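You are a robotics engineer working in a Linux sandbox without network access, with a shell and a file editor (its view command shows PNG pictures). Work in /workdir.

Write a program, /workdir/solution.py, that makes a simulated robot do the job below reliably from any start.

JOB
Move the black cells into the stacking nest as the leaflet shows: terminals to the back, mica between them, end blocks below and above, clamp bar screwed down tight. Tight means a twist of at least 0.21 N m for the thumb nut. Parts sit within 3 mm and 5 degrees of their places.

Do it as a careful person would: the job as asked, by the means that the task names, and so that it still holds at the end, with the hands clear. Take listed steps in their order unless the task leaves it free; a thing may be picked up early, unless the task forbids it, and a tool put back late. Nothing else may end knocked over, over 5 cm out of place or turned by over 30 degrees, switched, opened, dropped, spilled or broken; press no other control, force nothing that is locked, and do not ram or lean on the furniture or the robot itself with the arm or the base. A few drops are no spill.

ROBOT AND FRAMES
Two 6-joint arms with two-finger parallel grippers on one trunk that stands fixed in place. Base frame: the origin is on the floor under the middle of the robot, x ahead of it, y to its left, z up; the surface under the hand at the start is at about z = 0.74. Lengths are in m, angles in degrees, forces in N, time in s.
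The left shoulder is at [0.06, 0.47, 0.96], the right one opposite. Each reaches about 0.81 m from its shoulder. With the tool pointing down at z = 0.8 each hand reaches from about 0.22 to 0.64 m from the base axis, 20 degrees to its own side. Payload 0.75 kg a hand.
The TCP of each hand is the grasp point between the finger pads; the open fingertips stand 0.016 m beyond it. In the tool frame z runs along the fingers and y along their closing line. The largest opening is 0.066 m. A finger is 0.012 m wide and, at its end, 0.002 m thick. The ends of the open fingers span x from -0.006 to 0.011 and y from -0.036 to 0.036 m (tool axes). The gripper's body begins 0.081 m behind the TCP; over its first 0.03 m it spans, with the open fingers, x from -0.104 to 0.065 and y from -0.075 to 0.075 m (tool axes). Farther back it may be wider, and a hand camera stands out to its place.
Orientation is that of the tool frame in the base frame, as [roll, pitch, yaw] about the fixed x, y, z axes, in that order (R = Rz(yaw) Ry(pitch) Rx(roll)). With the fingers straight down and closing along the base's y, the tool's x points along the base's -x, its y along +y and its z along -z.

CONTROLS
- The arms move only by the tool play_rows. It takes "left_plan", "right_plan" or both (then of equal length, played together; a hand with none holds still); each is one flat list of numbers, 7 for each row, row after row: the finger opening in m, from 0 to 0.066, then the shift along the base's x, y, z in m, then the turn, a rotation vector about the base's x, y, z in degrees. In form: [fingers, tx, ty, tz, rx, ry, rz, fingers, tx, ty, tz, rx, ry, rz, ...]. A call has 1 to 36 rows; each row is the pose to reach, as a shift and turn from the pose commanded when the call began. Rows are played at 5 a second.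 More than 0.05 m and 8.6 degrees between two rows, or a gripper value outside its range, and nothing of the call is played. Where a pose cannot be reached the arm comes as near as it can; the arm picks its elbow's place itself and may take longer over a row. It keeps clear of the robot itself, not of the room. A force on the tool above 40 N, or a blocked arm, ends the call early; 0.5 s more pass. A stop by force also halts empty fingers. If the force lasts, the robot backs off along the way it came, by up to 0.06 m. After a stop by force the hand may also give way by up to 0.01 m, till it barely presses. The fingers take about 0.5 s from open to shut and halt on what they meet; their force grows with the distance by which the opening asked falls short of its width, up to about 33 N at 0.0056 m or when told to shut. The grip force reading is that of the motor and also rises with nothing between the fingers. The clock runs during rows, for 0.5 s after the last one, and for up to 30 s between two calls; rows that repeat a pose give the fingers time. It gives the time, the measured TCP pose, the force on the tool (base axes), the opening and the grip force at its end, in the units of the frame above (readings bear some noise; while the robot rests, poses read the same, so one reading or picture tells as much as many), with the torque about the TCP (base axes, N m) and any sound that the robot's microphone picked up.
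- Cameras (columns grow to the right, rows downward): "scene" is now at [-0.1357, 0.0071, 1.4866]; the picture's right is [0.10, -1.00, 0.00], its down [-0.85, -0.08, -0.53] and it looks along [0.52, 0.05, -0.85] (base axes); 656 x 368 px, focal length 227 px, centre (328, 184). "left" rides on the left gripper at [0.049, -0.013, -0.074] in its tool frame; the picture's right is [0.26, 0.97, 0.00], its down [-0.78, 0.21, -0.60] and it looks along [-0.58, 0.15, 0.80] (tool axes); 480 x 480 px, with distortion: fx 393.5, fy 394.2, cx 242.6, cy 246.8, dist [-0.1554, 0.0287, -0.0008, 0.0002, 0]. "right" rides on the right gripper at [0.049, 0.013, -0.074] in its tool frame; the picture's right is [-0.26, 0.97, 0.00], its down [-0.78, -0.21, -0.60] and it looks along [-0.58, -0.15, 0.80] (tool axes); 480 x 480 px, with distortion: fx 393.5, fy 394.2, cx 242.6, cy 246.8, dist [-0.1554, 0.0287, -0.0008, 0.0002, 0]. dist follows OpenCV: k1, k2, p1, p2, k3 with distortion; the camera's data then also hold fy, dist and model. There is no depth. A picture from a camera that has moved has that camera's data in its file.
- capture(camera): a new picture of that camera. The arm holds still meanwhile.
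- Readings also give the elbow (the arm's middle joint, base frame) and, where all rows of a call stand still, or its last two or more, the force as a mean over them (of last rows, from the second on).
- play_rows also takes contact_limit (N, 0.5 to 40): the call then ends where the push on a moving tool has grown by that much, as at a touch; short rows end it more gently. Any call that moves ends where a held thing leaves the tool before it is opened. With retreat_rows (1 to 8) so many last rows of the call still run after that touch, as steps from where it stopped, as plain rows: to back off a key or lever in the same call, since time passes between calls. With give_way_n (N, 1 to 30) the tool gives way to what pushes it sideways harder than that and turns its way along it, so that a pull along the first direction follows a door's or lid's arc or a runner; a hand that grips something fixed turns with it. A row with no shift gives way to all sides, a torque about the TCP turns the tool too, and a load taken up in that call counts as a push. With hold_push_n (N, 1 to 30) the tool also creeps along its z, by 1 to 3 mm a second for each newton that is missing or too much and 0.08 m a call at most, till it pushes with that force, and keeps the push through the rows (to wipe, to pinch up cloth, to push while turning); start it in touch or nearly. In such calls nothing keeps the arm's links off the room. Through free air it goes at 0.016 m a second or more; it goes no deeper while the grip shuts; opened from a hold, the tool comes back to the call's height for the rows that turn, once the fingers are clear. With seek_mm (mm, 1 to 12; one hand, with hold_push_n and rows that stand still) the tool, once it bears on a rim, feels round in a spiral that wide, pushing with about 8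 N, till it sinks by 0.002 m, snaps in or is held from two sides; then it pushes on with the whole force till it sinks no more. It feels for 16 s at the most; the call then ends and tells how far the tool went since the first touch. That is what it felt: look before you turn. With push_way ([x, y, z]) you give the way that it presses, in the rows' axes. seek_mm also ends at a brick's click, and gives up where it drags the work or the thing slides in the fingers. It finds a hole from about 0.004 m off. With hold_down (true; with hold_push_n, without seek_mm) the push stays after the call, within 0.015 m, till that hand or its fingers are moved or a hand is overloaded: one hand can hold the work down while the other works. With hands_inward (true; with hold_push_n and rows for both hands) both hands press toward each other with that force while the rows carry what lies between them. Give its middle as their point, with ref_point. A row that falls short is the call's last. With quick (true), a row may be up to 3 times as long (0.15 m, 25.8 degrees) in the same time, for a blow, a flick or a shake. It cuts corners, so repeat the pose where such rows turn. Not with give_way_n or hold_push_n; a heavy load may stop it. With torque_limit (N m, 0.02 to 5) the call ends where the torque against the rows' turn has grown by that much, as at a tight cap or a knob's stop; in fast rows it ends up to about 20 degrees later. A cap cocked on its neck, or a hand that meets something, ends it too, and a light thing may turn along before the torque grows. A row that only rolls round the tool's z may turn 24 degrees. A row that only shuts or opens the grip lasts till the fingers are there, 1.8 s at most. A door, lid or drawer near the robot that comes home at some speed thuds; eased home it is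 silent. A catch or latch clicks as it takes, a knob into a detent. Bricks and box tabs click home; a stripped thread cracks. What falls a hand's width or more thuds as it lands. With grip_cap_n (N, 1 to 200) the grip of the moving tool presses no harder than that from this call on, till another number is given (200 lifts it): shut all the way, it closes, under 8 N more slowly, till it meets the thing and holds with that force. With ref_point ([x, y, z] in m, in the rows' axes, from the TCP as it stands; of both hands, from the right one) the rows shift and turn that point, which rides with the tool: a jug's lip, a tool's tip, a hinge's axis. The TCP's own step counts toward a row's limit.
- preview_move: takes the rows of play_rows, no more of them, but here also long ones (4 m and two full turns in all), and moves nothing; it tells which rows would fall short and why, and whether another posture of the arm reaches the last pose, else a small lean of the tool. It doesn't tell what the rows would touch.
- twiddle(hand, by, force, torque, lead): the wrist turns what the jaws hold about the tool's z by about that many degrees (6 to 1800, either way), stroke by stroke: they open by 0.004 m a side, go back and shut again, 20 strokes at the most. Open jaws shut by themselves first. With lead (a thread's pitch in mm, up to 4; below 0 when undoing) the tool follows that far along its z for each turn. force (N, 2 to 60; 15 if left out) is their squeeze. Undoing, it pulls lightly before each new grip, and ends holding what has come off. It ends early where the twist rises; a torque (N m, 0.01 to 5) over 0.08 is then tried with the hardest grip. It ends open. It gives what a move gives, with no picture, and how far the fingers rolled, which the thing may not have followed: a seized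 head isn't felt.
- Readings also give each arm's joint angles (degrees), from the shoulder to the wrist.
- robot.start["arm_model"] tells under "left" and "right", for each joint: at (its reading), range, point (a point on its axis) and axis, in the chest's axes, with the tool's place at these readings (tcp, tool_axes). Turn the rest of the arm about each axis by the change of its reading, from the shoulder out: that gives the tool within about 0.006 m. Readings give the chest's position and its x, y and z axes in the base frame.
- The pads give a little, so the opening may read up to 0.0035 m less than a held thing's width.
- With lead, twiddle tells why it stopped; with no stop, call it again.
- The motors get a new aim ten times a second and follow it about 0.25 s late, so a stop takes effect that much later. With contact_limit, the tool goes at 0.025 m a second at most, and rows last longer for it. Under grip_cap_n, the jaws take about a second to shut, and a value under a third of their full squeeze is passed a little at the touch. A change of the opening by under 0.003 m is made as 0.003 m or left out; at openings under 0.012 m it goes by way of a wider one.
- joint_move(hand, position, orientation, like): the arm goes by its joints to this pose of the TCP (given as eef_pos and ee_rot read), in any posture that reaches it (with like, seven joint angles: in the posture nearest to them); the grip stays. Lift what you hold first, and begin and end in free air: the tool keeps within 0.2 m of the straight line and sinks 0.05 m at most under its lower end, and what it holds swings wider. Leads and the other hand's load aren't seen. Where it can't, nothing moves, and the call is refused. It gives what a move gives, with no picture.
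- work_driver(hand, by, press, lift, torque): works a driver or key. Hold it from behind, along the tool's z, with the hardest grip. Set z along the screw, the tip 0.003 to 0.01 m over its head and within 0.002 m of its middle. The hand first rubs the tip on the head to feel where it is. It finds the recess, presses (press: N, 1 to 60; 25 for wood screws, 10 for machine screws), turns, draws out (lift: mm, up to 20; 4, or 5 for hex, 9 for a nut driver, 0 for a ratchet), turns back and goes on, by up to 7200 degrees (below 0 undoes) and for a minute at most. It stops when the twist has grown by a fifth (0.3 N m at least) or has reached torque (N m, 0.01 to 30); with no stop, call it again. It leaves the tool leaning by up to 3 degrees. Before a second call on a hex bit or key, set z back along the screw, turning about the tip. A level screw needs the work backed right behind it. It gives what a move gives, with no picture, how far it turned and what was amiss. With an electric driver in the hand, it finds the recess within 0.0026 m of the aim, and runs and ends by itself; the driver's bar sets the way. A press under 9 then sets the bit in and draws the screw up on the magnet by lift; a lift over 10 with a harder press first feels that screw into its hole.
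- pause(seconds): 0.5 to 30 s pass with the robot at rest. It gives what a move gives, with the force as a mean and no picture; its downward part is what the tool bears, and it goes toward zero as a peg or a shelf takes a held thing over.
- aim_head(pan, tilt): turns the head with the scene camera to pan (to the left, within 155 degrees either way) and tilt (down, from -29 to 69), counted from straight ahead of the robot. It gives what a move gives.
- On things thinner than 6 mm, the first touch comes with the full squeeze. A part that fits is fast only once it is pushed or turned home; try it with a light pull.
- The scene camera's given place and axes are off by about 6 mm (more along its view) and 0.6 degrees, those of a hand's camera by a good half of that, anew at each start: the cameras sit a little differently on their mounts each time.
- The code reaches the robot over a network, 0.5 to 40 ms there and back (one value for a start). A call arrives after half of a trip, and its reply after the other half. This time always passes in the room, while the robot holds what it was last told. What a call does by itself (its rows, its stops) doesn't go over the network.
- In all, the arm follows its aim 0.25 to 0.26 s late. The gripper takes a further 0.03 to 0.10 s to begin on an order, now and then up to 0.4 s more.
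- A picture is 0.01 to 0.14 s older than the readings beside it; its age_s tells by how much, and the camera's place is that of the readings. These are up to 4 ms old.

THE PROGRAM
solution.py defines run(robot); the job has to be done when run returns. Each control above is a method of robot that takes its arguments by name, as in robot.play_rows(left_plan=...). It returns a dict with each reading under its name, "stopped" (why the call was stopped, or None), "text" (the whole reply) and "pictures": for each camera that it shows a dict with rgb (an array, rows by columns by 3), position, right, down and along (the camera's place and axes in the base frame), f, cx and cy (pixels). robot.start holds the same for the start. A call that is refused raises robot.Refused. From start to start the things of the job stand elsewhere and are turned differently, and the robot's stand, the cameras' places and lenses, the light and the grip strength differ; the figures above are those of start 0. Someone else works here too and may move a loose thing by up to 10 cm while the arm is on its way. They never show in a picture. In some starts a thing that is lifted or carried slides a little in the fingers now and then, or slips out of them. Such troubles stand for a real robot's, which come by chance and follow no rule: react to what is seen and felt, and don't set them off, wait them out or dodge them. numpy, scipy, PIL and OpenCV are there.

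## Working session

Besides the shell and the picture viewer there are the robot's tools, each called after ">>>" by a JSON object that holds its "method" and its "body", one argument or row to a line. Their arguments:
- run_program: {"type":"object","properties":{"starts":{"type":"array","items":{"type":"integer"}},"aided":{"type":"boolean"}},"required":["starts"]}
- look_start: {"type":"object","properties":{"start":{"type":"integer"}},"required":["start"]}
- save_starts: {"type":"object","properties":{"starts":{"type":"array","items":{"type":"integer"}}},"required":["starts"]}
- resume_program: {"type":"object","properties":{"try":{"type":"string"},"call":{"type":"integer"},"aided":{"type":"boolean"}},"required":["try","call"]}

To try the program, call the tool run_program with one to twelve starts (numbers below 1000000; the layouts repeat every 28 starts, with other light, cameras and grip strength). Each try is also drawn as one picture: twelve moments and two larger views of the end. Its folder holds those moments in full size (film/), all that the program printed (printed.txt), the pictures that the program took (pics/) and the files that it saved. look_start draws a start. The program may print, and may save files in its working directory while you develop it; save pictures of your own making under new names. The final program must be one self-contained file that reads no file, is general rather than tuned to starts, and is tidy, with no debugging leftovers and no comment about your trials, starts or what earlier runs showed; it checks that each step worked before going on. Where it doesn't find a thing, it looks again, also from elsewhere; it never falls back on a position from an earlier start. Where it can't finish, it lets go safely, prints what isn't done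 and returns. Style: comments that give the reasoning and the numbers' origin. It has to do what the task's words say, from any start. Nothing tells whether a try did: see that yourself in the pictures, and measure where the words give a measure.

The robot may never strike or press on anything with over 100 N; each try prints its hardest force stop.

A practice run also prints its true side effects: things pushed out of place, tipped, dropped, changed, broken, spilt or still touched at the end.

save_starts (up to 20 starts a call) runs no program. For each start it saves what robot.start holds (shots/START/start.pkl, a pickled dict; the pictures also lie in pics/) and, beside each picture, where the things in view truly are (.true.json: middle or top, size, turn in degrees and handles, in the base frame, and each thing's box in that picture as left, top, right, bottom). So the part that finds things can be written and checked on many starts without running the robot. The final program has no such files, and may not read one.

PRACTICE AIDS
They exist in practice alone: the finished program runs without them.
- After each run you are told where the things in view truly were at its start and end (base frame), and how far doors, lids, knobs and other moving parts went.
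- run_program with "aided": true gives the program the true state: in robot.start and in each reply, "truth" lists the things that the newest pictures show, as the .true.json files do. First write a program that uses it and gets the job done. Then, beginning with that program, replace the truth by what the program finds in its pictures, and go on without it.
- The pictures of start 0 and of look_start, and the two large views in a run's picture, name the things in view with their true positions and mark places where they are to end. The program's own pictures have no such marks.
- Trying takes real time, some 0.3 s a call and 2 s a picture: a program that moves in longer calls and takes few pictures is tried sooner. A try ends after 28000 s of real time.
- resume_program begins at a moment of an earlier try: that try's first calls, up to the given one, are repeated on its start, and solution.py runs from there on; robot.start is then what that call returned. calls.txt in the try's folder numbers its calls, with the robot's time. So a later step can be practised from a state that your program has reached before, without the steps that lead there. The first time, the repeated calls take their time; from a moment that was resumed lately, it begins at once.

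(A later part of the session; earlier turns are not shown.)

>>> {"method": "run_program", "body": {
  "starts": [29,45,54,28,38,43,40,51]
}}

```text
start 29: the program ran to its end; ended at 2332 s after 1066 calls; force stops 0; side effects: none; picture: runs/022_start29/film.png
truly, at the start (base frame, m): end block middle [0.377, -0.215, 0.756], turned -94.0 degrees; black cell middle [0.435, 0.207, 0.763], turned -90.0 degrees; mica strip middle [0.382, -0.388, 0.751], turned -87.0 degrees; black cell middle [0.521, 0.207, 0.763], turned 90.0 degrees; mica strip middle [0.478, -0.215, 0.751], turned -92.0 degrees; black cell middle [0.615, 0.207, 0.763], turned -90.0 degrees; mica strip middle [0.465, -0.385, 0.751], turned -98.0 degrees; black cell middle [0.435, 0.38, 0.763], turned -90.0 degrees; mica strip middle [0.559, -0.217, 0.751], turned -88.0 degrees; black cell middle [0.525, 0.38, 0.763], turned -90.0 degrees; mica strip middle [0.593, -0.387, 0.751], turned -98.0 degrees; black cell middle [0.611, 0.38, 0.763], turned 90.0 degrees; end block middle [0.637, -0.216, 0.756], turned -90.0 degrees; clamp bar middle [0.423, 0.0, 0.746], turned -90.0 degrees; thumb nut middle [0.367, -0.039, 0.749], turned 15.0 degrees; thumb nut middle [0.355, 0.158, 0.749], turned 130.0 degrees
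truly, at the end (base frame, m): end block middle [0.391, -0.196, 0.756], turned -90.0 degrees; black cell middle [0.435, 0.207, 0.763], turned -90.0 degrees; mica strip middle [0.382, -0.388, 0.751], turned -87.0 degrees; black cell middle [0.521, 0.207, 0.763], turned 90.0 degrees; mica strip middle [0.478, -0.215, 0.751], turned -92.0 degrees; black cell middle [0.615, 0.207, 0.763], turned -90.0 degrees; mica strip middle [0.465, -0.385, 0.751], turned -98.0 degrees; black cell middle [0.435, 0.38, 0.763], turned -90.0 degrees; mica strip middle [0.559, -0.217, 0.751], turned -88.0 degrees; black cell middle [0.525, 0.38, 0.763], turned -90.0 degrees; mica strip middle [0.593, -0.387, 0.751], turned -98.0 degrees; black cell middle [0.611, 0.38, 0.763], turned 90.0 degrees; end block middle [0.395, -0.009, 0.753], turned -90.0 degrees; clamp bar middle [0.424, 0.0, 0.746], turned -90.0 degrees; thumb nut middle [0.353, -0.037, 0.749], turned 15.0 degrees; thumb nut middle [0.355, 0.158, 0.749], turned 130.0 degrees
.9, -0.2, 0.1, 179.3]
      candidate mica [ -67. -387.] 175 0.86
        fit 41 41 [-66.8, -387.0, 11.6, -0.2, -0.3, 173.0]
      candidate mica [-151. -390.] 5 0.85
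        fit 44 44 [-149.8, -390.1, 11.6, 0.0, 0.2, 3.6]
      candidate mica [  59. -387.] 175 0.85
        fit 39 39 [60.4, -387.6, 11.8, -0.2, -0.2, 173.0]
      candidate mica [  26. -216.] 5 0.83
        fit 40 40 [26.2, -216.0, 11.6, 0.2, 0.2, 3.6]
      candidate mica [ -55. -216.] 175 0.82
        fit 47 47 [-54.1, -216.0, 11.6, 0.2, -0.2, 177.0]
      candidate block [-148.   -9.] 0 0.96
        fit 46 54 [-133.0, -8.3, 6.4, 0.0, -0.1, -0.3]
      candidate block [278. 573.] 90 0.83
      candidate block [-178.  570.] 90 0.83
        fit 0 0 [-172.8, 576.2, 6.0, 0.0, 0.0, 90.0]
      candidate block [-145. -198.] 0 0.8
        fit 37 41 [-142.1, -196.2, 16.2, 0.1, 0.1, -0.5]
      candidate nut [-190.  -36.] 0 1.0
        fit 17 18 [-182.0, -36.2, 9.1, -0.0, 0.0, -0.0]
      candidate nut [-184.  156.] 0 1.0
        fit 14 14 [-180.0, 158.9, 9.0, -0.0, -0.0, 0.0]
  look339 c1035 scene fix 0/0 d=[ 1.  -1.7 -4.6  0.1  0.   0.1]
  look340 c1037 left fix 123/153 d=[ 1.   0.8 -0.3  0.2 -0.3  0.1] | 128/130 d=[ 5.6 -0.7  0.2  0.3  1.4  0.1]
  look341 c1039 left fix 534/658 d=[-0.8 -0.1 -0.1 -0.   0.2  0. ] | 15/21 d=[ 4.5 -1.   0.  -0.  -0.1  0. ]
  look342 c1042 right fix 472/551 d=[-0.2  0.3 -1.4  0.1  0.1  0.1] | 52/65 d=[11.   0.2  3.7  1.4 -4.4  0.8]
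  look343 c1044 right fix 127/158 d=[ 1.2  0.4  0.8  0.  -0.4 -0. ] | 91/91 d=[ 2.1  1.5 -0.7  0.4  1.4 -1.1]
  look344 c1047 left fix 357/368 d=[-0.6  0.   0.7  0.2  0.1 -0. ]
  look345 c1049 left fix 106/124 d=[ 0.9  0.5  0.2  0.1 -0.3  0. ]
  look346 c1051 left fix 163/184 d=[ 0.4  0.4  0.1  0.  -0.1  0. ]
  look347 c1053 left fix 578/682 d=[-1.5 -0.1 -0.5  0.1  0.3 -0. ]
  look348 c1056 right fix 282/341 d=[ 0.4  1.  -1.3 -0.2  0.1  0. ]
  look349 c1058 right fix 142/186 d=[ 0.5  0.2  1.   0.1 -0.2  0. ]
  look350 c1060 right fix 159/217 d=[-0.1 -0.   0.2 -0.  -0.  -0. ]
  look351 c1062 right fix 513/579 d=[-0.1 -0.3 -1.8 -0.   0.1  0.1]
      candidate bar [-109.   -6.] 0 0.31
        fit 72 114 [-113.2, 0.9, 26.4, 1.4, -5.6, 0.4]
  look352 c1065 left fix 490/583 d=[-0.1  0.  -0.1 -0.   0.  -0. ] | 72/100 d=[ 2.2 -0.7 -3.5 -8.8  0.1 -2.7]
CHECKPOINT 0 call 1065 t=2326.7,2321.8 cpu=828
Not done: the nuts aren't both tight. A cell isn't in place. A mica isn't in place. A block isn't in place. A bar isn't in place. A nut isn't in place.

start 45: the program ran to its end; ended at 2546 s after 1112 calls; force stops 9, the hardest at 52 N; side effects: none; picture: runs/022_start45/film.png
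truly, at the start (base frame, m): end block middle [0.376, -0.217, 0.756], turned -80.0 degrees; black cell middle [0.435, 0.207, 0.763], turned -90.0 degrees; mica strip middle [0.39, -0.385, 0.751], turned -89.0 degrees; black cell middle [0.521, 0.207, 0.763], turned 90.0 degrees; mica strip middle [0.478, -0.211, 0.751], turned -85.0 degrees; black cell middle [0.615, 0.207, 0.763], turned -90.0 degrees; mica strip middle [0.476, -0.389, 0.751], turned -90.0 degrees; black cell middle [0.435, 0.38, 0.763], turned -90.0 degrees; mica strip middle [0.56, -0.21, 0.751], turned -90.0 degrees; black cell middle [0.525, 0.38, 0.763], turned -90.0 degrees; mica strip middle [0.567, -0.379, 0.751], turned -88.0 degrees; black cell middle [0.611, 0.38, 0.763], turned 90.0 degrees; end block middle [0.637, -0.208, 0.756], turned -93.0 degrees; clamp bar middle [0.4, -0.006, 0.746], turned -86.0 degrees; thumb nut middle [0.64, -0.076, 0.749], turned 153.0 degrees; thumb nut middle [0.355, 0.178, 0.749], turned 72.0 degrees
truly, at the end (base frame, m): end block middle [0.53, 0.0, 0.768], turned 90.0 degrees; black cell middle [0.443, 0.003, 0.77], turned -152.0 degrees; mica strip middle [0.39, -0.385, 0.751], turned -89.0 degrees; black cell middle [0.431, 0.082, 0.764], turned -149.0 degrees; mica strip middle [0.478, -0.211, 0.751], turned -85.0 degrees; black cell middle [0.615, 0.207, 0.763], turned -90.0 degrees; mica strip middle [0.476, -0.389, 0.751], turned -90.0 degrees; black cell middle [0.435, 0.209, 0.765], turned -91.0 degrees; mica strip middle [0.56, -0.21, 0.751], turned -90.0 degrees; black cell middle [0.521, 0.201, 0.765], turned 90.0 degrees; mica strip middle [0.567, -0.379, 0.751], turned -88.0 degrees; black cell middle [0.611, 0.38, 0.763],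 turned 90.0 degrees; end block middle [0.637, -0.208, 0.756], turned -93.0 degrees; clamp bar middle [0.4, -0.006, 0.746], turned -86.0 degrees; thumb nut middle [0.346, 0.031, 0.749], turned 69.0 degrees; thumb nut middle [0.355, 0.178, 0.749], turned 72.0 degrees
  fit 67 77 [79.9, 379.9, 22.9, 0.5, 0.1, 175.4]
      candidate cell [ -1. 201.] 0 0.17
        fit 78 97 [-9.8, 201.3, 25.0, 1.5, -0.0, 179.7]
      candidate mica [  26. -210.] 0 0.92
        fit 51 51 [28.3, -210.3, 11.8, -0.0, 0.2, 0.0]
      candidate mica [ -55. -210.] 5 0.91
        fit 53 53 [-53.6, -211.0, 11.7, -0.2, 0.4, 4.9]
      candidate mica [-142. -384.] 0 0.86
        fit 61 62 [-141.8, -385.2, 11.6, 0.1, 0.2, 0.7]
      candidate mica [ -58. -390.] 0 0.84
        fit 52 53 [-54.8, -389.3, 11.7, -0.0, 0.5, 0.4]
      candidate mica [  35. -378.] 5 0.82
        fit 50 50 [36.3, -378.1, 11.7, 0.2, 0.3, 2.7]
      candidate block [-178.  567.] 90 0.83
        fit 0 0 [-172.7, 573.2, 6.0, 0.0, 0.0, 90.0]
      candidate block [281. 573.] 90 0.83
      candidate block [ 104. -204.] 175 0.81
        fit 30 44 [104.4, -206.3, 16.2, 0.3, -0.0, 176.2]
      candidate nut [-196.   30.] 0 1.0
        fit 20 21 [-189.1, 30.1, 9.1, 0.0, 0.0, 0.0]
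      candidate nut [-187.  174.] 0 0.99
        fit 17 19 [-178.4, 177.4, 9.2, -0.0, 0.0, -0.0]
  look358 c1078 scene fix 0/0 d=[ 1.9  1.5 -7.8 -0.2 -0.1  0.1]
  look359 c1080 left fix 123/140 d=[ 0.4  0.4 -0.9  0.1 -0.1 -0.2] | 148/167 d=[2.5 0.2 0.1 0.6 1.9 4.6]
  look360 c1082 left fix 286/309 d=[ 0.3 -0.2  0.  -0.   0.   0.2] | 130/135 d=[ 3.3 -0.6  0.5  0.   0.3  0.2]
  look361 c1084 left fix 550/604 d=[-0.1  0.1  0.5  0.  -0.1 -0.1] | 101/124 d=[ 1.1 -1.4  0.9 -0.8  1.4 -0.2]
  look362 c1086 left fix 443/473 d=[-0.4  0.1  0.1 -0.1  0.1  0.1] | 15/21 d=[ 4.3  0.2 -0.  -0.1  0.  -0. ]
  look363 c1089 right fix 132/199 d=[-0.1  0.2  1.   0.  -0.1  0. ] | 89/89 d=[ 3.6 -1.5 -1.7 -0.3  2.7  1.3]
  look364 c1091 right fix 304/406 d=[-0.1  0.3 -0.4 -0.1  0.  -0.1] | 99/99 d=[ 1.8 -0.1 -0.3  0.3  0.9 -0.3]
  look365 c1094 left fix 318/336 d=[ 0.3 -0.4  1.1  0.1  0.1  0. ]
  look366 c1096 left fix 132/159 d=[-0.1  0.8 -0.4  0.1 -0.  -0.1]
  look367 c1098 left fix 237/257 d=[ 0.5  0.3 -1.4 -0.  -0.2  0. ]
  look368 c1100 left fix 464/535 d=[-0.  -0.2  0.8  0.   0.1 -0.1]
  look369 c1103 right fix 267/295 d=[-0.  -0.4  0.2 -0.2  0.   0.1]
  look370 c1105 right fix 120/160 d=[ 0.6 -0.   0.1  0.1 -0.1 -0. ]
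  look371 c1107 right fix 169/234 d=[-0.   0.2  0.5  0.1  0.  -0.1]
  look372 c1109 right fix 444/495 d=[-0.1 -0.6 -1.5 -0.1  0.   0.1]
Trouble: not found: bar
Not done: the nuts aren't both tight. A cell isn't in place. A mica isn't in place. A block isn't in place. A bar isn't in place. A nut isn't in place.

start 54: the program ran to its end; ended at 1551 s after 807 calls; force stops 0; side effects: none; picture: runs/022_start54/film.png
truly, at the start (base frame, m): end block middle [0.4, -0.118, 0.756], turned -76.0 degrees; black cell middle [0.435, 0.307, 0.763], turned -90.0 degrees; mica strip middle [0.362, -0.289, 0.751], turned -87.0 degrees; black cell middle [0.521, 0.307, 0.763], turned 90.0 degrees; mica strip middle [0.475, -0.11, 0.751], turned -91.0 degrees; black cell middle [0.615, 0.307, 0.763], turned -90.0 degrees; mica strip middle [0.475, -0.285, 0.751], turned -90.0 degrees; black cell middle [0.435, 0.48, 0.763], turned -90.0 degrees; mica strip middle [0.561, -0.105, 0.751], turned -94.0 degrees; black cell middle [0.525, 0.48, 0.763], turned -90.0 degrees; mica strip middle [0.568, -0.283, 0.751], turned -80.0 degrees; black cell middle [0.611, 0.48, 0.763], turned 90.0 degrees; end block middle [0.643, -0.105, 0.756], turned -94.0 degrees; clamp bar middle [0.416, 0.09, 0.746], turned -87.0 degrees; thumb nut middle [0.355, 0.176, 0.749], turned -144.0 degrees; thumb nut middle [0.649, 0.123, 0.749], turned -93.0 degrees
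truly, at the end (base frame, m): end block middle [0.53, 0.101, 0.768], turned -90.0 degrees; black cell middle [0.532, 0.101, 0.781], turned -90.0 degrees; black cell middle [0.532, 0.101, 0.865], turned -90.0 degrees; black cell middle [0.532, 0.099, 0.814], turned -90.0 degrees; black cell middle [0.532, 0.1, 0.798], turned -90.0 degrees; black cell middle [0.532, 0.099, 0.831], turned -90.0 degrees; mica strip middle [0.529, 0.101, 0.789], turned -90.0 degrees; black cell middle [0.532, 0.1, 0.848], turned -90.0 degrees; end block middle [0.53, 0.1, 0.878], turned -90.0 degrees; clamp bar middle [0.531, 0.099, 0.891], turned -90.0 degrees; thumb nut middle [0.53, 0.197, 0.906], turned 173.0 degrees; thumb nut middle [0.53, 0.003, 0.906], turned 155.0 degrees; blue cell middle [0.445, -0.61, 0.797], turned 90.0 degrees; blue cell middle [0.445, -0.695, 0.797], turned -90.0 degrees; blue cell middle [0.585, -0.61, 0.797], turned -90.0 degrees; blue cell middle [0.445, -0.78, 0.797], turned -90.0 degrees
   0.   0. ] | 37/48 d=[ 0.1  0.4 -0.1 -0.   0.1 -0. ]
    nut [-0.6, -99.7, 171.4, -2.2, -2.6, -58.8] 0.6981132075471698
    stroke 13 F[-1.4, -4.1, 0.9] T[0.17, -0.02, 0.1]  [-1.5  3.7  3.2  0.9 -0.5  0.5]
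    stroke 14 F[-4.6, -5.6, 2.1] T[0.2, -0.1, 0.12]  [-2.6  3.8  3.5  0.8 -0.2 -0.1]
    stroke 15 F[-2.4, -4.8, 1.1] T[0.16, -0.03, 0.14]  [-1.8  3.8  3.2  0.9 -0.5  0.3]
    stroke 16 F[-4.3, -6.8, 2.6] T[0.13, -0.03, 0.1]  [-2.7  3.9  3.4  0.6 -0.3  0.1]
  look189 c752 right fix 318/343 d=[ 0.   0.1 -0.1  0.  -0.  -0.1] | 40/44 d=[ 0.1  0.2 -0.1  0.1  0.  -0. ]
    nut [-0.5, -99.5, 170.1, -2.1, -2.5, -58.8] 0.8163265306122449
    stroke 17 F[-4.4, -6.6, 1.1] T[0.16, -0.12, 0.1]  [-2.7  4.   3.   0.6 -0.4  0.3]
    stroke 18 F[-4.1, -5.2, 1.9] T[0.29, -0.01, 0.12]  [-2.7  4.3  3.   0.9 -0.1  0. ]
    stroke 19 F[-5.3, -5.7, 0.9] T[0.17, -0.12, 0.15]  [-2.6  4.2  3.8  0.9 -0.3  0.1]
    stroke 20 F[-4.7, -5.3, 1.8] T[0.17, -0.06, 0.12]  [-2.3  3.9  4.1  0.9 -0.2  0.3]
  look190 c770 right fix 320/344 d=[ 0.1  0.   0.3  0.  -0.   0.1] | 45/54 d=[-0.3 -0.5 -0.1  0.3  0.  -0. ]
    nut [-0.8, -100.0, 168.8, -2.0, -2.3, -58.9] 0.7627118644067796
    stroke 21 F[-3.2, -4.8, 2.3] T[0.18, -0.03, 0.12]  [-1.5  4.2  3.9  0.6 -0.2  0.4]
    stroke 22 F[-1.7, -3.9, 0.6] T[0.15, -0.02, 0.14]  [-2.9  4.2  2.5  0.8 -0.6  0.6]
    stroke 23 F[-1.4, -3.8, 1.3] T[0.28, 0.0, 0.1]  [-2.7  4.4  3.   0.9 -0.2  0.2]
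    stroke 24 F[-3.6, -5.2, 1.4] T[0.16, -0.04, 0.14]  [-2.2  4.   3.2  0.9 -0.2  0.1]
  look191 c787 right fix 317/345 d=[ 0.2 -0.2  0.2  0.  -0.   0. ] | 42/53 d=[-0.  -0.4  0.3 -0.  -0.1 -0. ]
    nut [-0.8, -100.4, 167.9, -2.0, -2.3, -58.9] 0.7241379310344828
    stroke 25 F[-3.8, -4.7, 0.9] T[0.21, -0.1, 0.19]  [-2.7  4.4  2.7  0.7 -0.5  0. ]
    STOP F[-1.5, -0.8, -3.2] T[-0.03, -0.14, 0.01] stopped in row 6 (right hand): the torque grew by the amount asked; the commanded pose is now the measured one
    stroke 26 F[-5.7, -5.6, 1.5] T[0.06, 0.1, 0.11]  [ 2.  -9.7  2.6 -1.1  0.2 64.3]
  look192 c797 right fix 334/361 d=[-0.3  0.2 -0.2  0.   0.   0. ] | 46/53 d=[ 0.  -0.1  0.1  0.1 -0.  -0. ]
    nut [-0.8, -100.5, 167.7, -1.9, -2.3, -58.9] 0.7931034482758621
    twists [0.25, 0.29, 0.27, 0.4, 0.45]
  look193 c806 right fix 119/147 d=[-0.3  0.1 -0.4  0.   0.1 -0. ] | 40/54 d=[-0.9  1.   0.4 -0.2  0.1 -0.1]
    nut [-1.7, -99.5, 168.1, -2.1, -2.4, -58.9] 0.6779661016949152
CHECKPOINT 16 call 806 t=1178.8,1543.3 cpu=201
Done: the stack is built and clamped.

start 28: the program ran to its end; ended at 1505 s after 805 calls; force stops 0; side effects: none; picture: runs/022_start28/film.png
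truly, at the start (base frame, m): end block middle [0.334, -0.156, 0.756], turned -92.0 degrees; black cell middle [0.385, 0.257, 0.763], turned -90.0 degrees; mica strip middle [0.333, -0.331, 0.751], turned -85.0 degrees; black cell middle [0.471, 0.257, 0.763], turned 90.0 degrees; mica strip middle [0.425, -0.16, 0.751], turned -91.0 degrees; black cell middle [0.565, 0.257, 0.763], turned -90.0 degrees; mica strip middle [0.425, -0.335, 0.751], turned -90.0 degrees; black cell middle [0.385, 0.43, 0.763], turned -90.0 degrees; mica strip middle [0.5, -0.162, 0.751], turned -91.0 degrees; black cell middle [0.475, 0.43, 0.763], turned -90.0 degrees; mica strip middle [0.509, -0.343, 0.751], turned -88.0 degrees; black cell middle [0.561, 0.43, 0.763], turned 90.0 degrees; end block middle [0.604, -0.168, 0.756], turned -92.0 degrees; clamp bar middle [0.373, 0.05, 0.746], turned -90.0 degrees; thumb nut middle [0.305, 0.25, 0.749], turned -75.0 degrees; thumb nut middle [0.318, 0.052, 0.749], turned -41.0 degrees
truly, at the end (base frame, m): end block middle [0.479, 0.051, 0.768], turned 90.0 degrees; black cell middle [0.482, 0.05, 0.814], turned -90.0 degrees; mica strip middle [0.48, 0.049, 0.806], turned 90.0 degrees; black cell middle [0.482, 0.05, 0.865], turned -90.0 degrees; mica strip middle [0.48, 0.05, 0.789], turned 90.0 degrees; black cell middle [0.481, 0.05, 0.831], turned -90.0 degrees; mica strip middle [0.48, 0.049, 0.857], turned -90.0 degrees; black cell middle [0.482, 0.05, 0.798], turned -90.0 degrees; mica strip middle [0.48, 0.049, 0.823], turned 90.0 degrees; black cell middle [0.481, 0.05, 0.781], turned -90.0 degrees; mica strip middle [0.48, 0.049, 0.84], turned -90.0 degrees; black cell middle [0.481, 0.051, 0.848], turned -90.0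 degrees; end block middle [0.479, 0.049, 0.878], turned -90.0 degrees; clamp bar middle [0.48, 0.049, 0.891], turned 90.0 degrees; thumb nut middle [0.48, 0.147, 0.906], turned -178.0 degrees; thumb nut middle [0.48, -0.047, 0.906], turned -142.0 degrees
, -0.1, -0.7, -75.0] 0.78125
    stroke 5 F[-4.6, -5.9, 0.0] T[0.2, -0.12, 0.12]  [ 0.3 -0.4  2.7  0.4 -0.1 -0.2]
    stroke 6 F[-5.0, -8.5, 0.4] T[0.28, 0.01, 0.04]  [ 0.7 -0.2  2.3  0.2  0.  -0.6]
    stroke 7 F[-6.0, -8.0, 1.0] T[0.26, -0.12, 0.06]  [ 0.2 -0.3  1.2  0.3 -0.  -0.4]
    stroke 8 F[-6.0, -8.3, 0.2] T[0.26, -0.1, 0.07]  [ 1.1 -0.3  1.4  0.2  0.  -0.7]
  look192 c744 right fix 388/400 d=[ 0.1  0.1 -0.1  0.   0.  -0. ] | 54/63 d=[ 0.  -0.1 -0.   0.1  0.1  0. ]
    nut [-0.2, -96.5, 169.4, -0.1, -0.6, -75.0] 0.7941176470588235
    stroke 9 F[-7.7, -9.8, 0.5] T[0.29, -0.1, 0.03]  [ 0.2  0.2  0.7  0.3  0.3 -0.8]
    stroke 10 F[-5.5, -7.8, -0.2] T[0.28, -0.1, 0.08]  [ 1.  -0.2  1.7  0.3  0.  -0.6]
    stroke 11 F[-4.7, -7.1, 0.7] T[0.25, 0.13, 0.07]  [ 0.4 -0.1  1.9  0.2 -0.1 -0.2]
    stroke 12 F[-5.7, -8.3, 1.2] T[0.3, -0.03, 0.08]  [ 0.7 -0.2  1.4  0.2 -0.1 -0.6]
  look193 c761 right fix 398/416 d=[ 0.2 -0.2  0.  -0.  -0.   0. ] | 59/64 d=[ 0.1 -0.1  0.2 -0.   0.1  0. ]
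    nut [-0.1, -96.6, 167.8, -0.2, -0.6, -75.0] 0.855072463768116
    stroke 13 F[-6.4, -8.8, 0.7] T[0.28, 0.01, 0.06]  [-0.2 -0.1  0.5  0.3  0.1 -0.4]
    stroke 14 F[-4.2, -7.5, 0.1] T[0.22, -0.09, 0.08]  [ 1.3 -0.6  1.5  0.3 -0.1 -0.5]
    stroke 15 F[-4.2, -6.0, -0.3] T[0.18, -0.04, 0.08]  [ 0.5 -0.1  1.3  0.2 -0.1 -0.2]
    STOP F[-0.4, 0.3, -4.3] T[-0.09, -0.28, -0.32] stopped in row 10 (right hand): the torque grew by the amount asked; the commanded pose is now the measured one
    stroke 16 F[-4.9, -4.7, 0.5] T[0.29, 0.24, 0.19]  [ 2.2 -5.   2.  -0.4 -0.1 76.7]
  look194 c780 right fix 401/418 d=[-0.1 -0.  -0.2 -0.   0.   0. ] | 56/61 d=[ 0.   0.  -0.1  0.  -0.1  0. ]
    nut [-0.0, -96.6, 166.2, -0.1, -0.6, -75.0] 0.8484848484848485
    twists [0.37, 0.26, 0.26, 0.17, 0.23]
    STOP F[-5.0, -3.7, -3.9] T[0.01, -0.33, -0.32] stopped in row 3 (right hand): the torque grew by the amount asked; the commanded pose is now the measured one
    stroke 18 F[-8.4, -5.5, 0.2] T[0.23, 0.09, 0.01]  [  5.5  -5.    0.2  -0.3   0.4 131.3]
  look195 c794 right fix 401/419 d=[-0.1 -0.2  0.3 -0.   0.  -0. ] | 63/67 d=[ 0.   0.   0.2 -0.1  0.1  0. ]
    nut [-0.0, -96.6, 166.3, -0.2, -0.6, -75.0] 0.875
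    twists [0.37, 0.31, 0.28, 0.22, 0.29]
  look196 c804 right fix 350/370 d=[-0.3  1.  -0.2  0.1 -0.1  0. ] | 52/59 d=[ 0.2  0.1 -0.2 -0.2  0.  -0.1]
    nut [0.2, -96.5, 166.1, -0.3, -0.7, -75.0] 0.8125
CHECKPOINT 16 call 804 t=1197.3,1497.7 cpu=176
Done: the stack is built and clamped.

start 38: the program ran to its end; ended at 1394 s after 751 calls; force stops 0; side effects: none; picture: runs/022_start38/film.png
truly, at the start (base frame, m): end block middle [0.352, -0.354, 0.756], turned -89.0 degrees; black cell middle [0.385, 0.057, 0.763], turned -90.0 degrees; mica strip middle [0.346, -0.534, 0.751], turned -82.0 degrees; black cell middle [0.471, 0.057, 0.763], turned 90.0 degrees; mica strip middle [0.429, -0.355, 0.751], turned -87.0 degrees; black cell middle [0.565, 0.057, 0.763], turned -90.0 degrees; mica strip middle [0.431, -0.529, 0.751], turned -90.0 degrees; black cell middle [0.385, 0.23, 0.763], turned -90.0 degrees; mica strip middle [0.51, -0.36, 0.751], turned -90.0 degrees; black cell middle [0.475, 0.23, 0.763], turned -90.0 degrees; mica strip middle [0.51, -0.535, 0.751], turned -89.0 degrees; black cell middle [0.561, 0.23, 0.763], turned 90.0 degrees; end block middle [0.609, -0.358, 0.756], turned -93.0 degrees; clamp bar middle [0.359, -0.152, 0.746], turned -96.0 degrees; thumb nut middle [0.306, -0.004, 0.749], turned 154.0 degrees; thumb nut middle [0.608, -0.23, 0.749], turned 2.0 degrees
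truly, at the end (base frame, m): end block middle [0.479, -0.15, 0.878], turned -90.0 degrees; black cell middle [0.481, -0.15, 0.781], turned -90.0 degrees; mica strip middle [0.48, -0.15, 0.806], turned -90.0 degrees; black cell middle [0.482, -0.15, 0.831], turned -90.0 degrees; mica strip middle [0.48, -0.149, 0.789], turned -90.0 degrees; black cell middle [0.482, -0.149, 0.848], turned -90.0 degrees; mica strip middle [0.48, -0.15, 0.857], turned -90.0 degrees; black cell middle [0.483, -0.15, 0.798], turned -90.0 degrees; mica strip middle [0.48, -0.15, 0.84], turned -90.0 degrees; black cell middle [0.482, -0.151, 0.814], turned -90.0 degrees; mica strip middle [0.48, -0.15, 0.823], turned -90.0 degrees; black cell middle [0.482, -0.149, 0.865], turned -90.0 degrees; end block middle [0.479, -0.15, 0.768], turned -90.0 degrees; clamp bar middle [0.479, -0.149, 0.891], turned 90.0 degrees; thumb nut middle [0.48, -0.053, 0.906], turned 44.0 degrees; thumb nut middle [0.48, -0.247, 0.906], turned 104.0 degrees
3 -0.  -0.2  0.1  0.1  0. ]
    nut [0.2, -97.0, 173.6, 0.1, 0.2, 0.1] 0.9193548387096774
  look174 c672 right fix 541/575 d=[-0.2  0.2 -0.2  0.   0.  -0. ] | 45/48 d=[-0.   0.1 -0.1 -0.  -0.1  0. ]
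    nut [0.2, -96.8, 173.5, 0.1, 0.1, 0.1] 0.8490566037735849
    stroke 0 F[3.2, 2.6, 1.0] T[-0.1, 0.35, 0.05]  [-1.  -0.4 -1.1  0.1 -0.1  0.3]
  look175 c678 right fix 511/561 d=[-0.2 -0.1  0.2 -0.1 -0.  -0. ] | 46/46 d=[-0.1 -0.   0.2 -0.1 -0.1 -0. ]
    nut [0.1, -96.9, 173.1, -0.0, 0.1, 0.1] 0.9019607843137255
    stroke 1 F[4.3, 1.2, 0.7] T[-0.1, 0.39, 0.03]  [-1.1 -1.4 -1.   0.1  0.1 -0.1]
    stroke 2 F[4.0, 0.6, 1.3] T[-0.02, 0.22, 0.05]  [-1.2 -1.5 -0.2 -0.1  0.2 -0.1]
    stroke 3 F[1.2, -0.4, 0.2] T[0.1, -0.15, 0.02]  [-1.1 -2.  -0.1 -0.3  0.2  0.1]
    stroke 4 F[7.5, 3.7, 0.4] T[-0.1, 0.31, 0.05]  [-1.  -0.2 -0.4  0.2 -0.1  0.1]
  look176 c699 right fix 516/560 d=[-0.1 -0.   0.1 -0.   0.  -0. ] | 46/47 d=[-0.   0.   0.2 -0.1 -0.  -0. ]
    nut [0.1, -96.9, 170.8, -0.1, 0.0, 0.1] 0.8846153846153846
    stroke 5 F[2.7, 0.9, 0.4] T[-0.1, 0.34, 0.07]  [-1.  -0.6 -0.5  0.   0.   0.2]
    stroke 6 F[3.8, 0.9, 0.8] T[0.05, 0.07, 0.04]  [-1.1 -1.  -0.4 -0.1  0.3  0.1]
    stroke 7 F[-1.2, -1.3, 0.2] T[0.11, -0.13, 0.06]  [-1.  -1.1 -0.1 -0.2  0.4  0.4]
    stroke 8 F[-0.6, -1.6, -0.1] T[0.14, -0.05, 0.03]  [-1.1 -1.5  0.2 -0.1  0.2  0.1]
  look177 c717 right fix 500/546 d=[ 0.1  0.1  0.2  0.  -0.   0. ] | 48/48 d=[-0.   0.  -0.1 -0.  -0.1 -0. ]
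    nut [0.1, -96.8, 168.2, -0.1, -0.1, 0.1] 0.9056603773584906
    stroke 9 F[3.9, 0.2, 1.3] T[-0.17, 0.45, 0.04]  [-0.6 -1.5 -2.2 -0.3  0.2  0.2]
    stroke 10 F[-1.3, -0.8, -0.3] T[0.1, -0.22, 0.06]  [-1.  -0.6 -0.  -0.3  0.2  0.1]
    stroke 11 F[1.2, -0.6, 2.5] T[0.07, 0.05, 0.12]  [-0.8 -1.9  1.2 -0.2  0.3  0.3]
    STOP F[-0.1, 0.0, 1.8] T[-0.06, -0.08, -0.21] stopped in row 6 (right hand): the torque grew by the amount asked; the commanded pose is now the measured one
    stroke 12 F[6.8, 2.3, 1.2] T[0.04, 0.3, 0.06]  [  1.3   8.4   1.3  -0.    0.1 152.6]
  look178 c738 right fix 501/555 d=[-0.   0.1 -0.2  0.   0.  -0. ] | 55/58 d=[ 0.  -0.   0.2  0.1  0.1  0. ]
    nut [0.1, -96.9, 166.5, -0.0, 0.0, 0.1] 0.873015873015873
    twists [0.5, 0.52, 0.36, 0.26, 0.26]
  look179 c750 right fix 345/384 d=[ 0.   0.3  0.1  0.  -0.1  0. ] | 59/59 d=[-0.2 -0.2 -0.2 -0.  -0.1 -0.1]
    nut [-0.1, -97.1, 166.3, -0.0, -0.1, 0.0] 0.921875
CHECKPOINT 16 call 750 t=728.8,1388.4 cpu=149
Done: the stack is built and clamped.

start 43: the program ran to its end; ended at 1432 s after 742 calls; force stops 0; side effects: none; picture: runs/022_start43/film.png
truly, at the start (base frame, m): end block middle [0.323, -0.166, 0.756], turned -92.0 degrees; black cell middle [0.385, 0.257, 0.763], turned -90.0 degrees; mica strip middle [0.328, -0.339, 0.751], turned -90.0 degrees; black cell middle [0.471, 0.257, 0.763], turned 90.0 degrees; mica strip middle [0.426, -0.163, 0.751], turned -86.0 degrees; black cell middle [0.565, 0.257, 0.763], turned -90.0 degrees; mica strip middle [0.425, -0.335, 0.751], turned -90.0 degrees; black cell middle [0.385, 0.43, 0.763], turned -90.0 degrees; mica strip middle [0.51, -0.16, 0.751], turned -90.0 degrees; black cell middle [0.475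, 0.43, 0.763], turned -90.0 degrees; mica strip middle [0.532, -0.366, 0.75], turned -90.0 degrees; black cell middle [0.561, 0.43, 0.763], turned 90.0 degrees; end block middle [0.666, -0.151, 0.746], turned -79.0 degrees; clamp bar middle [0.372, 0.042, 0.746], turned -84.0 degrees; thumb nut middle [0.59, 0.022, 0.749], turned -107.0 degrees; thumb nut middle [0.302, -0.009, 0.749], turned 176.0 degrees
truly, at the end (base frame, m): end block middle [0.479, 0.051, 0.768], turned 90.0 degrees; black cell middle [0.482, 0.051, 0.781], turned -90.0 degrees; mica strip middle [0.479, 0.049, 0.823], turned -90.0 degrees; black cell middle [0.482, 0.05, 0.865], turned -90.0 degrees; mica strip middle [0.48, 0.049, 0.789], turned -90.0 degrees; black cell middle [0.482, 0.051, 0.814], turned -90.0 degrees; mica strip middle [0.48, 0.05, 0.84], turned -90.0 degrees; black cell middle [0.482, 0.05, 0.798], turned -90.0 degrees; black cell middle [0.482, 0.051, 0.831], turned -90.0 degrees; mica strip middle [0.479, 0.051, 0.806], turned 90.0 degrees; black cell middle [0.481, 0.051, 0.848], turned -90.0 degrees; end block middle [0.48, 0.049, 0.878], turned -90.0 degrees; clamp bar middle [0.48, 0.05, 0.891], turned -90.0 degrees; thumb nut middle [0.48, -0.047, 0.906], turned -171.0 degrees; thumb nut middle [0.48, 0.147, 0.906], turned 130.0 degrees; blue cell middle [0.395, -0.66, 0.797], turned 90.0 degrees
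, 0.7] T[0.35, -0.01, 0.08]  [-0.8  0.3  2.   0.3  0.  -0.5]
    stroke 2 F[-5.7, -8.0, 0.5] T[0.29, -0.03, -0.01]  [-1.2  0.8  0.3  0.3  0.2 -0.8]
    stroke 3 F[-6.3, -7.5, 1.4] T[0.39, -0.06, 0.08]  [-1.8  0.7 -1.5  0.3 -0.  -0.4]
    stroke 4 F[-6.4, -8.5, 1.3] T[0.31, 0.0, 0.06]  [-2.2  0.8 -2.   0.3  0.1 -0.2]
  look176 c675 right fix 392/408 d=[ 0.1  0.  -0.2  0.   0.  -0. ] | 55/68 d=[ 0.  -0.1  0.1  0.  -0.1 -0. ]
    nut [-0.2, -96.5, 171.5, -0.8, -0.2, 0.0] 0.7534246575342466
    stroke 5 F[-6.1, -8.5, 0.8] T[0.27, -0.02, 0.02]  [-0.8  0.4  0.8  0.2  0.  -0.4]
    stroke 6 F[-3.9, -5.4, 0.8] T[0.16, 0.0, 0.06]  [-0.4 -0.   1.3  0.5  0.   0.2]
    stroke 7 F[-4.8, -7.5, 0.4] T[0.38, -0.08, 0.08]  [-1.2  0.4  1.3  0.5 -0.1 -0.4]
    stroke 8 F[-6.3, -7.8, 1.6] T[0.2, -0.03, 0.05]  [-1.8  0.8  1.3  0.2  0.  -0.1]
  look177 c693 right fix 403/420 d=[-0.   0.  -0.1  0.   0.   0. ] | 56/67 d=[ 0.1 -0.2 -0.1  0.2  0.1 -0. ]
    nut [-0.0, -96.7, 169.6, -0.7, -0.1, 0.0] 0.7777777777777778
    stroke 9 F[-5.3, -5.8, 0.3] T[0.22, -0.09, 0.08]  [-0.9  0.6  0.5  0.5  0.1 -0. ]
    stroke 10 F[-6.9, -9.2, 1.7] T[0.15, 0.07, 0.05]  [-1.8  1.1  0.4  0.2  0.1  0.2]
    stroke 11 F[-4.5, -5.9, 0.1] T[0.27, -0.1, 0.08]  [-1.4  0.4  0.4  0.4 -0.1 -0.1]
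    stroke 12 F[-6.6, -10.3, 1.6] T[0.25, 0.01, 0.02]  [-2.3  1.1  1.7  0.1  0.2 -0.3]
  look178 c710 right fix 407/420 d=[ 0.1 -0.   0.   0.   0.  -0. ] | 64/66 d=[ 0.1  0.1  0.  -0.1  0.2  0. ]
    nut [0.0, -96.6, 167.8, -0.7, 0.1, 0.0] 0.9014084507042254
    stroke 13 F[-5.0, -7.0, -0.6] T[0.33, 0.1, 0.08]  [-1.8  0.9  0.9  0.4  0.3 -0.3]
    stroke 14 F[-4.0, -7.8, 0.8] T[0.36, -0.11, 0.07]  [-1.9  0.9  0.7  0.5  0.2 -0.4]
    stroke 15 F[-5.4, -7.1, 1.4] T[0.24, 0.12, 0.07]  [-2.   0.8  0.6  0.4 -0.  -0.1]
    STOP F[0.0, 0.5, -0.3] T[-0.07, -0.34, -0.35] stopped in row 10 (right hand): the torque grew by the amount asked; the commanded pose is now the measured one
    stroke 16 F[0.6, 0.6, 0.8] T[0.21, 0.43, 0.25]  [ 0.3 -4.6 -0.5 -0.4 -0.3 76.3]
  look179 c731 right fix 410/430 d=[ 0.1 -0.1  0.1  0.   0.   0. ] | 60/65 d=[ 0.  -0.   0.   0.  -0.1  0. ]
    nut [0.1, -96.7, 166.2, -0.7, 0.0, 0.1] 0.8571428571428571
    twists [0.56, 0.38, 0.34, 0.15, 0.39]
  look180 c741 right fix 366/380 d=[-0.2  1.1  0.1  0.  -0.1 -0. ] | 57/57 d=[-0.   0.  -0.1 -0.2  0.  -0. ]
    nut [0.0, -96.6, 166.1, -0.9, 0.0, 0.0] 0.9193548387096774
CHECKPOINT 16 call 741 t=1129.6,1425.7 cpu=167
Done: the stack is built and clamped.

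start 40: the program ran to its end; ended at 1409 s after 717 calls; force stops 0; side effects: none; picture: runs/022_start40/film.png
truly, at the start (base frame, m): end block middle [0.34, -0.06, 0.756], turned -90.0 degrees; black cell middle [0.385, 0.357, 0.763], turned -90.0 degrees; mica strip middle [0.334, -0.235, 0.751], turned -89.0 degrees; black cell middle [0.471, 0.357, 0.763], turned 90.0 degrees; mica strip middle [0.425, -0.06, 0.751], turned -91.0 degrees; black cell middle [0.565, 0.357, 0.763], turned -90.0 degrees; mica strip middle [0.418, -0.243, 0.751], turned -90.0 degrees; black cell middle [0.385, 0.53, 0.763], turned -90.0 degrees; mica strip middle [0.549, -0.06, 0.751], turned -95.0 degrees; black cell middle [0.475, 0.53, 0.763], turned -90.0 degrees; mica strip middle [0.502, -0.228, 0.751], turned -91.0 degrees; black cell middle [0.561, 0.53, 0.763], turned 90.0 degrees; end block middle [0.632, -0.091, 0.754], turned -90.0 degrees; clamp bar middle [0.335, 0.142, 0.746], turned -91.0 degrees; thumb nut middle [0.599, 0.113, 0.749], turned 3.0 degrees; thumb nut middle [0.589, 0.171, 0.749], turned 5.0 degrees
truly, at the end (base frame, m): end block middle [0.48, 0.15, 0.768], turned 90.0 degrees; black cell middle [0.483, 0.15, 0.781], turned -90.0 degrees; mica strip middle [0.48, 0.15, 0.806], turned 90.0 degrees; black cell middle [0.482, 0.151, 0.831], turned -90.0 degrees; mica strip middle [0.479, 0.15, 0.84], turned 90.0 degrees; black cell middle [0.482, 0.15, 0.848], turned -90.0 degrees; mica strip middle [0.48, 0.15, 0.823], turned -90.0 degrees; black cell middle [0.482, 0.15, 0.798], turned -90.0 degrees; mica strip middle [0.481, 0.15, 0.857], turned 90.0 degrees; black cell middle [0.482, 0.151, 0.814], turned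 -90.0 degrees; mica strip middle [0.48, 0.151, 0.789], turned -90.0 degrees; black cell middle [0.482, 0.151, 0.865], turned -90.0 degrees; end block middle [0.48, 0.151, 0.878], turned -90.0 degrees; clamp bar middle [0.48, 0.149, 0.891], turned -90.0 degrees; thumb nut middle [0.48, 0.247, 0.906], turned 27.0 degrees; thumb nut middle [0.48, 0.053, 0.906], turned 134.0 degrees
.09, -0.09, 0.1]  [-1.2 -1.6 -0.8 -0.   0.2  0.1]
  look178 c649 left fix 113/127 d=[ 0.   0.1 -0.   0.   0.   0. ] | 54/59 d=[-0.1 -0.   0.1 -0.2  0.  -0. ]
    nut [0.9, -96.2, 171.8, 0.4, -0.9, -180.0] 0.84375
    stroke 5 F[-6.5, 4.0, 0.1] T[0.07, -0.07, 0.09]  [-1.2 -1.2  0.7  0.1 -0.   0. ]
    stroke 6 F[-6.4, 3.0, -0.6] T[-0.03, -0.16, 0.06]  [-1.1 -1.1 -0.7  0.   0.1 -0.1]
    stroke 7 F[-6.3, 4.4, -0.6] T[0.02, -0.12, 0.07]  [-1.2 -1.3 -0.2  0.1  0.1 -0.1]
    stroke 8 F[-7.9, 4.0, 0.0] T[0.04, -0.14, 0.06]  [-1.  -1.1  0.2  0.1  0.1  0.1]
  look179 c666 left fix 121/133 d=[-0.1 -0.  -0.  -0.  -0.   0. ] | 44/57 d=[-0.  -0.1 -0.1 -0.1  0.  -0. ]
    nut [0.9, -96.3, 169.8, 0.6, -0.9, -180.0] 0.7096774193548387
    stroke 9 F[-6.3, 3.6, -0.8] T[-0.01, -0.12, 0.1]  [-1.1 -1.   0.3  0.1  0.1 -0. ]
    stroke 10 F[-6.4, 4.0, -0.7] T[-0.21, -0.12, 0.11]  [-1.3 -1.7 -0.5  0.1  0.1 -0.2]
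    stroke 11 F[-5.7, 3.2, -1.5] T[0.0, -0.12, 0.13]  [-1.2 -1.2 -0.3  0.2 -0.   0.1]
    stroke 12 F[-9.2, 6.3, -0.4] T[-0.09, -0.19, 0.12]  [-0.6 -0.3  0.2  0.5  0.1 -0.4]
  look180 c683 left fix 120/136 d=[ 0.2 -0.1 -0.2  0.  -0.  -0. ] | 62/64 d=[-0.3 -0.2  0.1 -0.1 -0.   0.1]
    nut [0.5, -96.5, 168.1, 0.6, -0.9, -179.9] 0.8985507246376812
    stroke 13 F[-5.8, 3.9, 0.5] T[-0.03, -0.12, 0.05]  [-0.5 -0.6  0.2  0.  -0.   0.1]
    stroke 14 F[-6.3, 3.6, -1.2] T[0.01, -0.16, 0.07]  [-0.3 -0.5  0.5  0.  -0.  -0.1]
    stroke 15 F[-6.1, 4.1, -1.5] T[-0.06, -0.11, 0.06]  [-0.5  0.1  0.   0.3 -0.1  0.2]
    stroke 16 F[-5.0, 3.9, 0.8] T[-0.06, -0.17, 0.15]  [-0.4 -0.5  0.1  0.3  0.1  0.4]
  look181 c701 left fix 136/144 d=[-0.2  0.   0.   0.   0.   0. ] | 46/61 d=[ 0.1 -0.   0.1 -0.2  0.  -0. ]
    nut [0.6, -96.5, 166.3, 0.8, -0.9, -179.9] 0.696969696969697
    STOP F[-2.6, 3.7, -4.3] T[-0.41, -0.31, -0.35] stopped in row 4 (left hand): the torque grew by the amount asked; the commanded pose is now the measured one
    stroke 17 F[-2.5, 2.6, 0.2] T[0.07, -0.25, 0.04]  [ -4.   -3.9   0.4  -0.5   0.6 121.4]
  look182 c707 left fix 133/143 d=[ 0.1 -0.  -0.1 -0.  -0.  -0. ] | 54/60 d=[-0.1 -0.   0.1 -0.1  0.1 -0. ]
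    nut [0.5, -96.5, 166.4, 0.9, -1.0, -180.0] 0.8307692307692308
    twists [0.31, 0.27, 0.3, 0.49, 0.51]
  look183 c716 left fix 132/161 d=[-0.2 -0.3 -0.4  0.1  0.   0.1] | 64/68 d=[ 0.4 -0.1 -0.2  0.3  0.2  0. ]
    nut [0.9, -96.6, 166.2, 0.5, -1.2, -179.9] 0.8767123287671232
CHECKPOINT 16 call 716 t=1403.3,792.1 cpu=153
Done: the stack is built and clamped.

start 51: the program ran to its end; ended at 1678 s after 761 calls; force stops 1, the hardest at 47 N; side effects: none; picture: runs/022_start51/film.png
truly, at the start (base frame, m): end block middle [0.285, -0.31, 0.756], turned -90.0 degrees; black cell middle [0.335, 0.107, 0.763], turned -90.0 degrees; mica strip middle [0.273, -0.517, 0.75], turned -86.0 degrees; black cell middle [0.421, 0.107, 0.763], turned 90.0 degrees; mica strip middle [0.368, -0.306, 0.751], turned -85.0 degrees; black cell middle [0.515, 0.107, 0.763], turned -90.0 degrees; mica strip middle [0.374, -0.487, 0.751], turned -81.0 degrees; black cell middle [0.335, 0.28, 0.763], turned -90.0 degrees; mica strip middle [0.465, -0.312, 0.751], turned -87.0 degrees; black cell middle [0.423, 0.281, 0.763], turned -88.0 degrees; mica strip middle [0.46, -0.485, 0.751], turned -89.0 degrees; black cell middle [0.511, 0.28, 0.763], turned 90.0 degrees; end block middle [0.574, -0.299, 0.756], turned -71.0 degrees; clamp bar middle [0.283, -0.108, 0.746], turned -93.0 degrees; thumb nut middle [0.54, -0.086, 0.749], turned -107.0 degrees; thumb nut middle [0.584, -0.165, 0.749], turned 51.0 degrees
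truly, at the end (base frame, m): end block middle [0.285, -0.31, 0.756], turned -90.0 degrees; black cell middle [0.263, -0.068, 0.754], turned 83.0 degrees; mica strip middle [0.43, -0.099, 0.857], turned -90.0 degrees; black cell middle [0.432, -0.1, 0.831], turned -90.0 degrees; mica strip middle [0.429, -0.099, 0.789], turned -90.0 degrees; black cell middle [0.432, -0.099, 0.781], turned -90.0 degrees; mica strip middle [0.429, -0.1, 0.806], turned -90.0 degrees; black cell middle [0.432, -0.1, 0.798], turned -90.0 degrees; mica strip middle [0.43, -0.099, 0.84], turned -90.0 degrees; black cell middle [0.432, -0.099, 0.815], turned -90.0 degrees; mica strip middle [0.431, -0.1, 0.823], turned -90.0 degrees; black cell middle [0.432, -0.1, 0.848], turned -90.0 degrees; end block middle [0.429, -0.1, 0.768], turned 90.0 degrees; clamp bar middle [0.288, -0.109, 0.746], turned -97.0 degrees; thumb nut middle [0.246, 0.115, 0.749], turned -87.0 degrees; thumb nut middle [0.244, 0.047, 0.749], turned 51.0 degrees
1.6, 590.1, 7.0, 0.0, -0.0, 125.0]
      candidate cell [-169.   33.] 175 -0.02
        fit 99 112 [-164.8, 31.2, 7.1, -0.2, 0.4, 173.4]
      candidate block [-148.  573.] 90 0.79
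        fit 0 0 [-143.5, 578.2, 6.0, 0.0, 0.0, 90.0]
      candidate block [278. 579.] 95 0.71
      candidate block [ 26. 576.] 90 0.65
        fit 0 0 [32.4, 581.2, 6.0, 0.0, 0.0, 90.0]
      candidate block [158. 576.] 90 0.63
      candidate block [ 305. -570.] 95 0.49
      candidate block [278.  30.] 85 0.46
      candidate nut [-193.  213.] 0 0.86
        fit 19 20 [-188.9, 213.7, 9.0, 0.0, 0.0, 0.0]
      candidate nut [-238. -588.] 0 0.77
      candidate nut [-196.  147.] 0 0.73
        fit 20 20 [-190.4, 147.3, 9.0, 0.0, 0.0, -0.0]
      candidate cell [-154. -171.] 35 0.12
        fit 26 77 [-152.6, -167.6, 16.0, -5.8, 4.2, -146.8]
      candidate cell [-196.  585.] 125 0.01
        fit 5 42 [-191.5, 590.2, 7.0, 0.0, -0.0, 125.0]
      candidate cell [-169.   33.] 175 -0.03
        fit 97 112 [-164.7, 31.2, 7.1, -0.2, 0.4, 173.3]
      candidate block [-148.  573.] 90 0.8
        fit 0 0 [-143.5, 578.2, 6.0, 0.0, 0.0, 90.0]
      candidate block [278. 579.] 95 0.71
      candidate block [ 26. 576.] 90 0.65
        fit 0 0 [32.4, 581.2, 6.0, 0.0, 0.0, 90.0]
      candidate block [158. 576.] 90 0.63
      candidate block [ 305. -570.] 95 0.49
      candidate block [278.  30.] 85 0.46
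      candidate nut [-193.  213.] 0 0.86
        fit 19 20 [-188.9, 213.8, 9.0, 0.0, 0.0, -0.0]
      candidate nut [-238. -588.] 0 0.77
      candidate nut [-196.  147.] 0 0.73
        fit 20 20 [-190.4, 147.2, 9.0, 0.0, 0.0, -0.0]
      candidate block [341. -93.] 0 0.6
      candidate block [ 347. -528.] 0 0.55
      candidate block [ 344. -237.] 175 0.54
      candidate block [284. 519.] 95 0.52
      candidate block [-223.  555.] 5 0.46
      candidate block [164. 513.] 90 0.37
      candidate block [-223.  534.] 5 0.54
      candidate block [-127. -597.] 80 0.4
      candidate block [152. 492.] 90 0.38
      candidate block [ 347. -570.] 95 0.34
      candidate block [ 47. 306.] 175 0.34
      candidate block [ 149. -534.] 85 0.33
  look248 c757 scene fix 0/0 d=[-3.   1.5  3.5 -0.2 -0.3  0.1]
  look249 c759 left fix 541/649 d=[ 0.2 -0.   0.5  0.  -0.1  0. ] | 15/21 d=[ 4.4  0.9  0.1 -0.   0.2 -0. ]
Trouble: row 24 steps farther than a row can; nothing moved
Not done: the nuts aren't both tight. A cell isn't in place. A block isn't in place. A bar isn't in place. A nut isn't in place.
```

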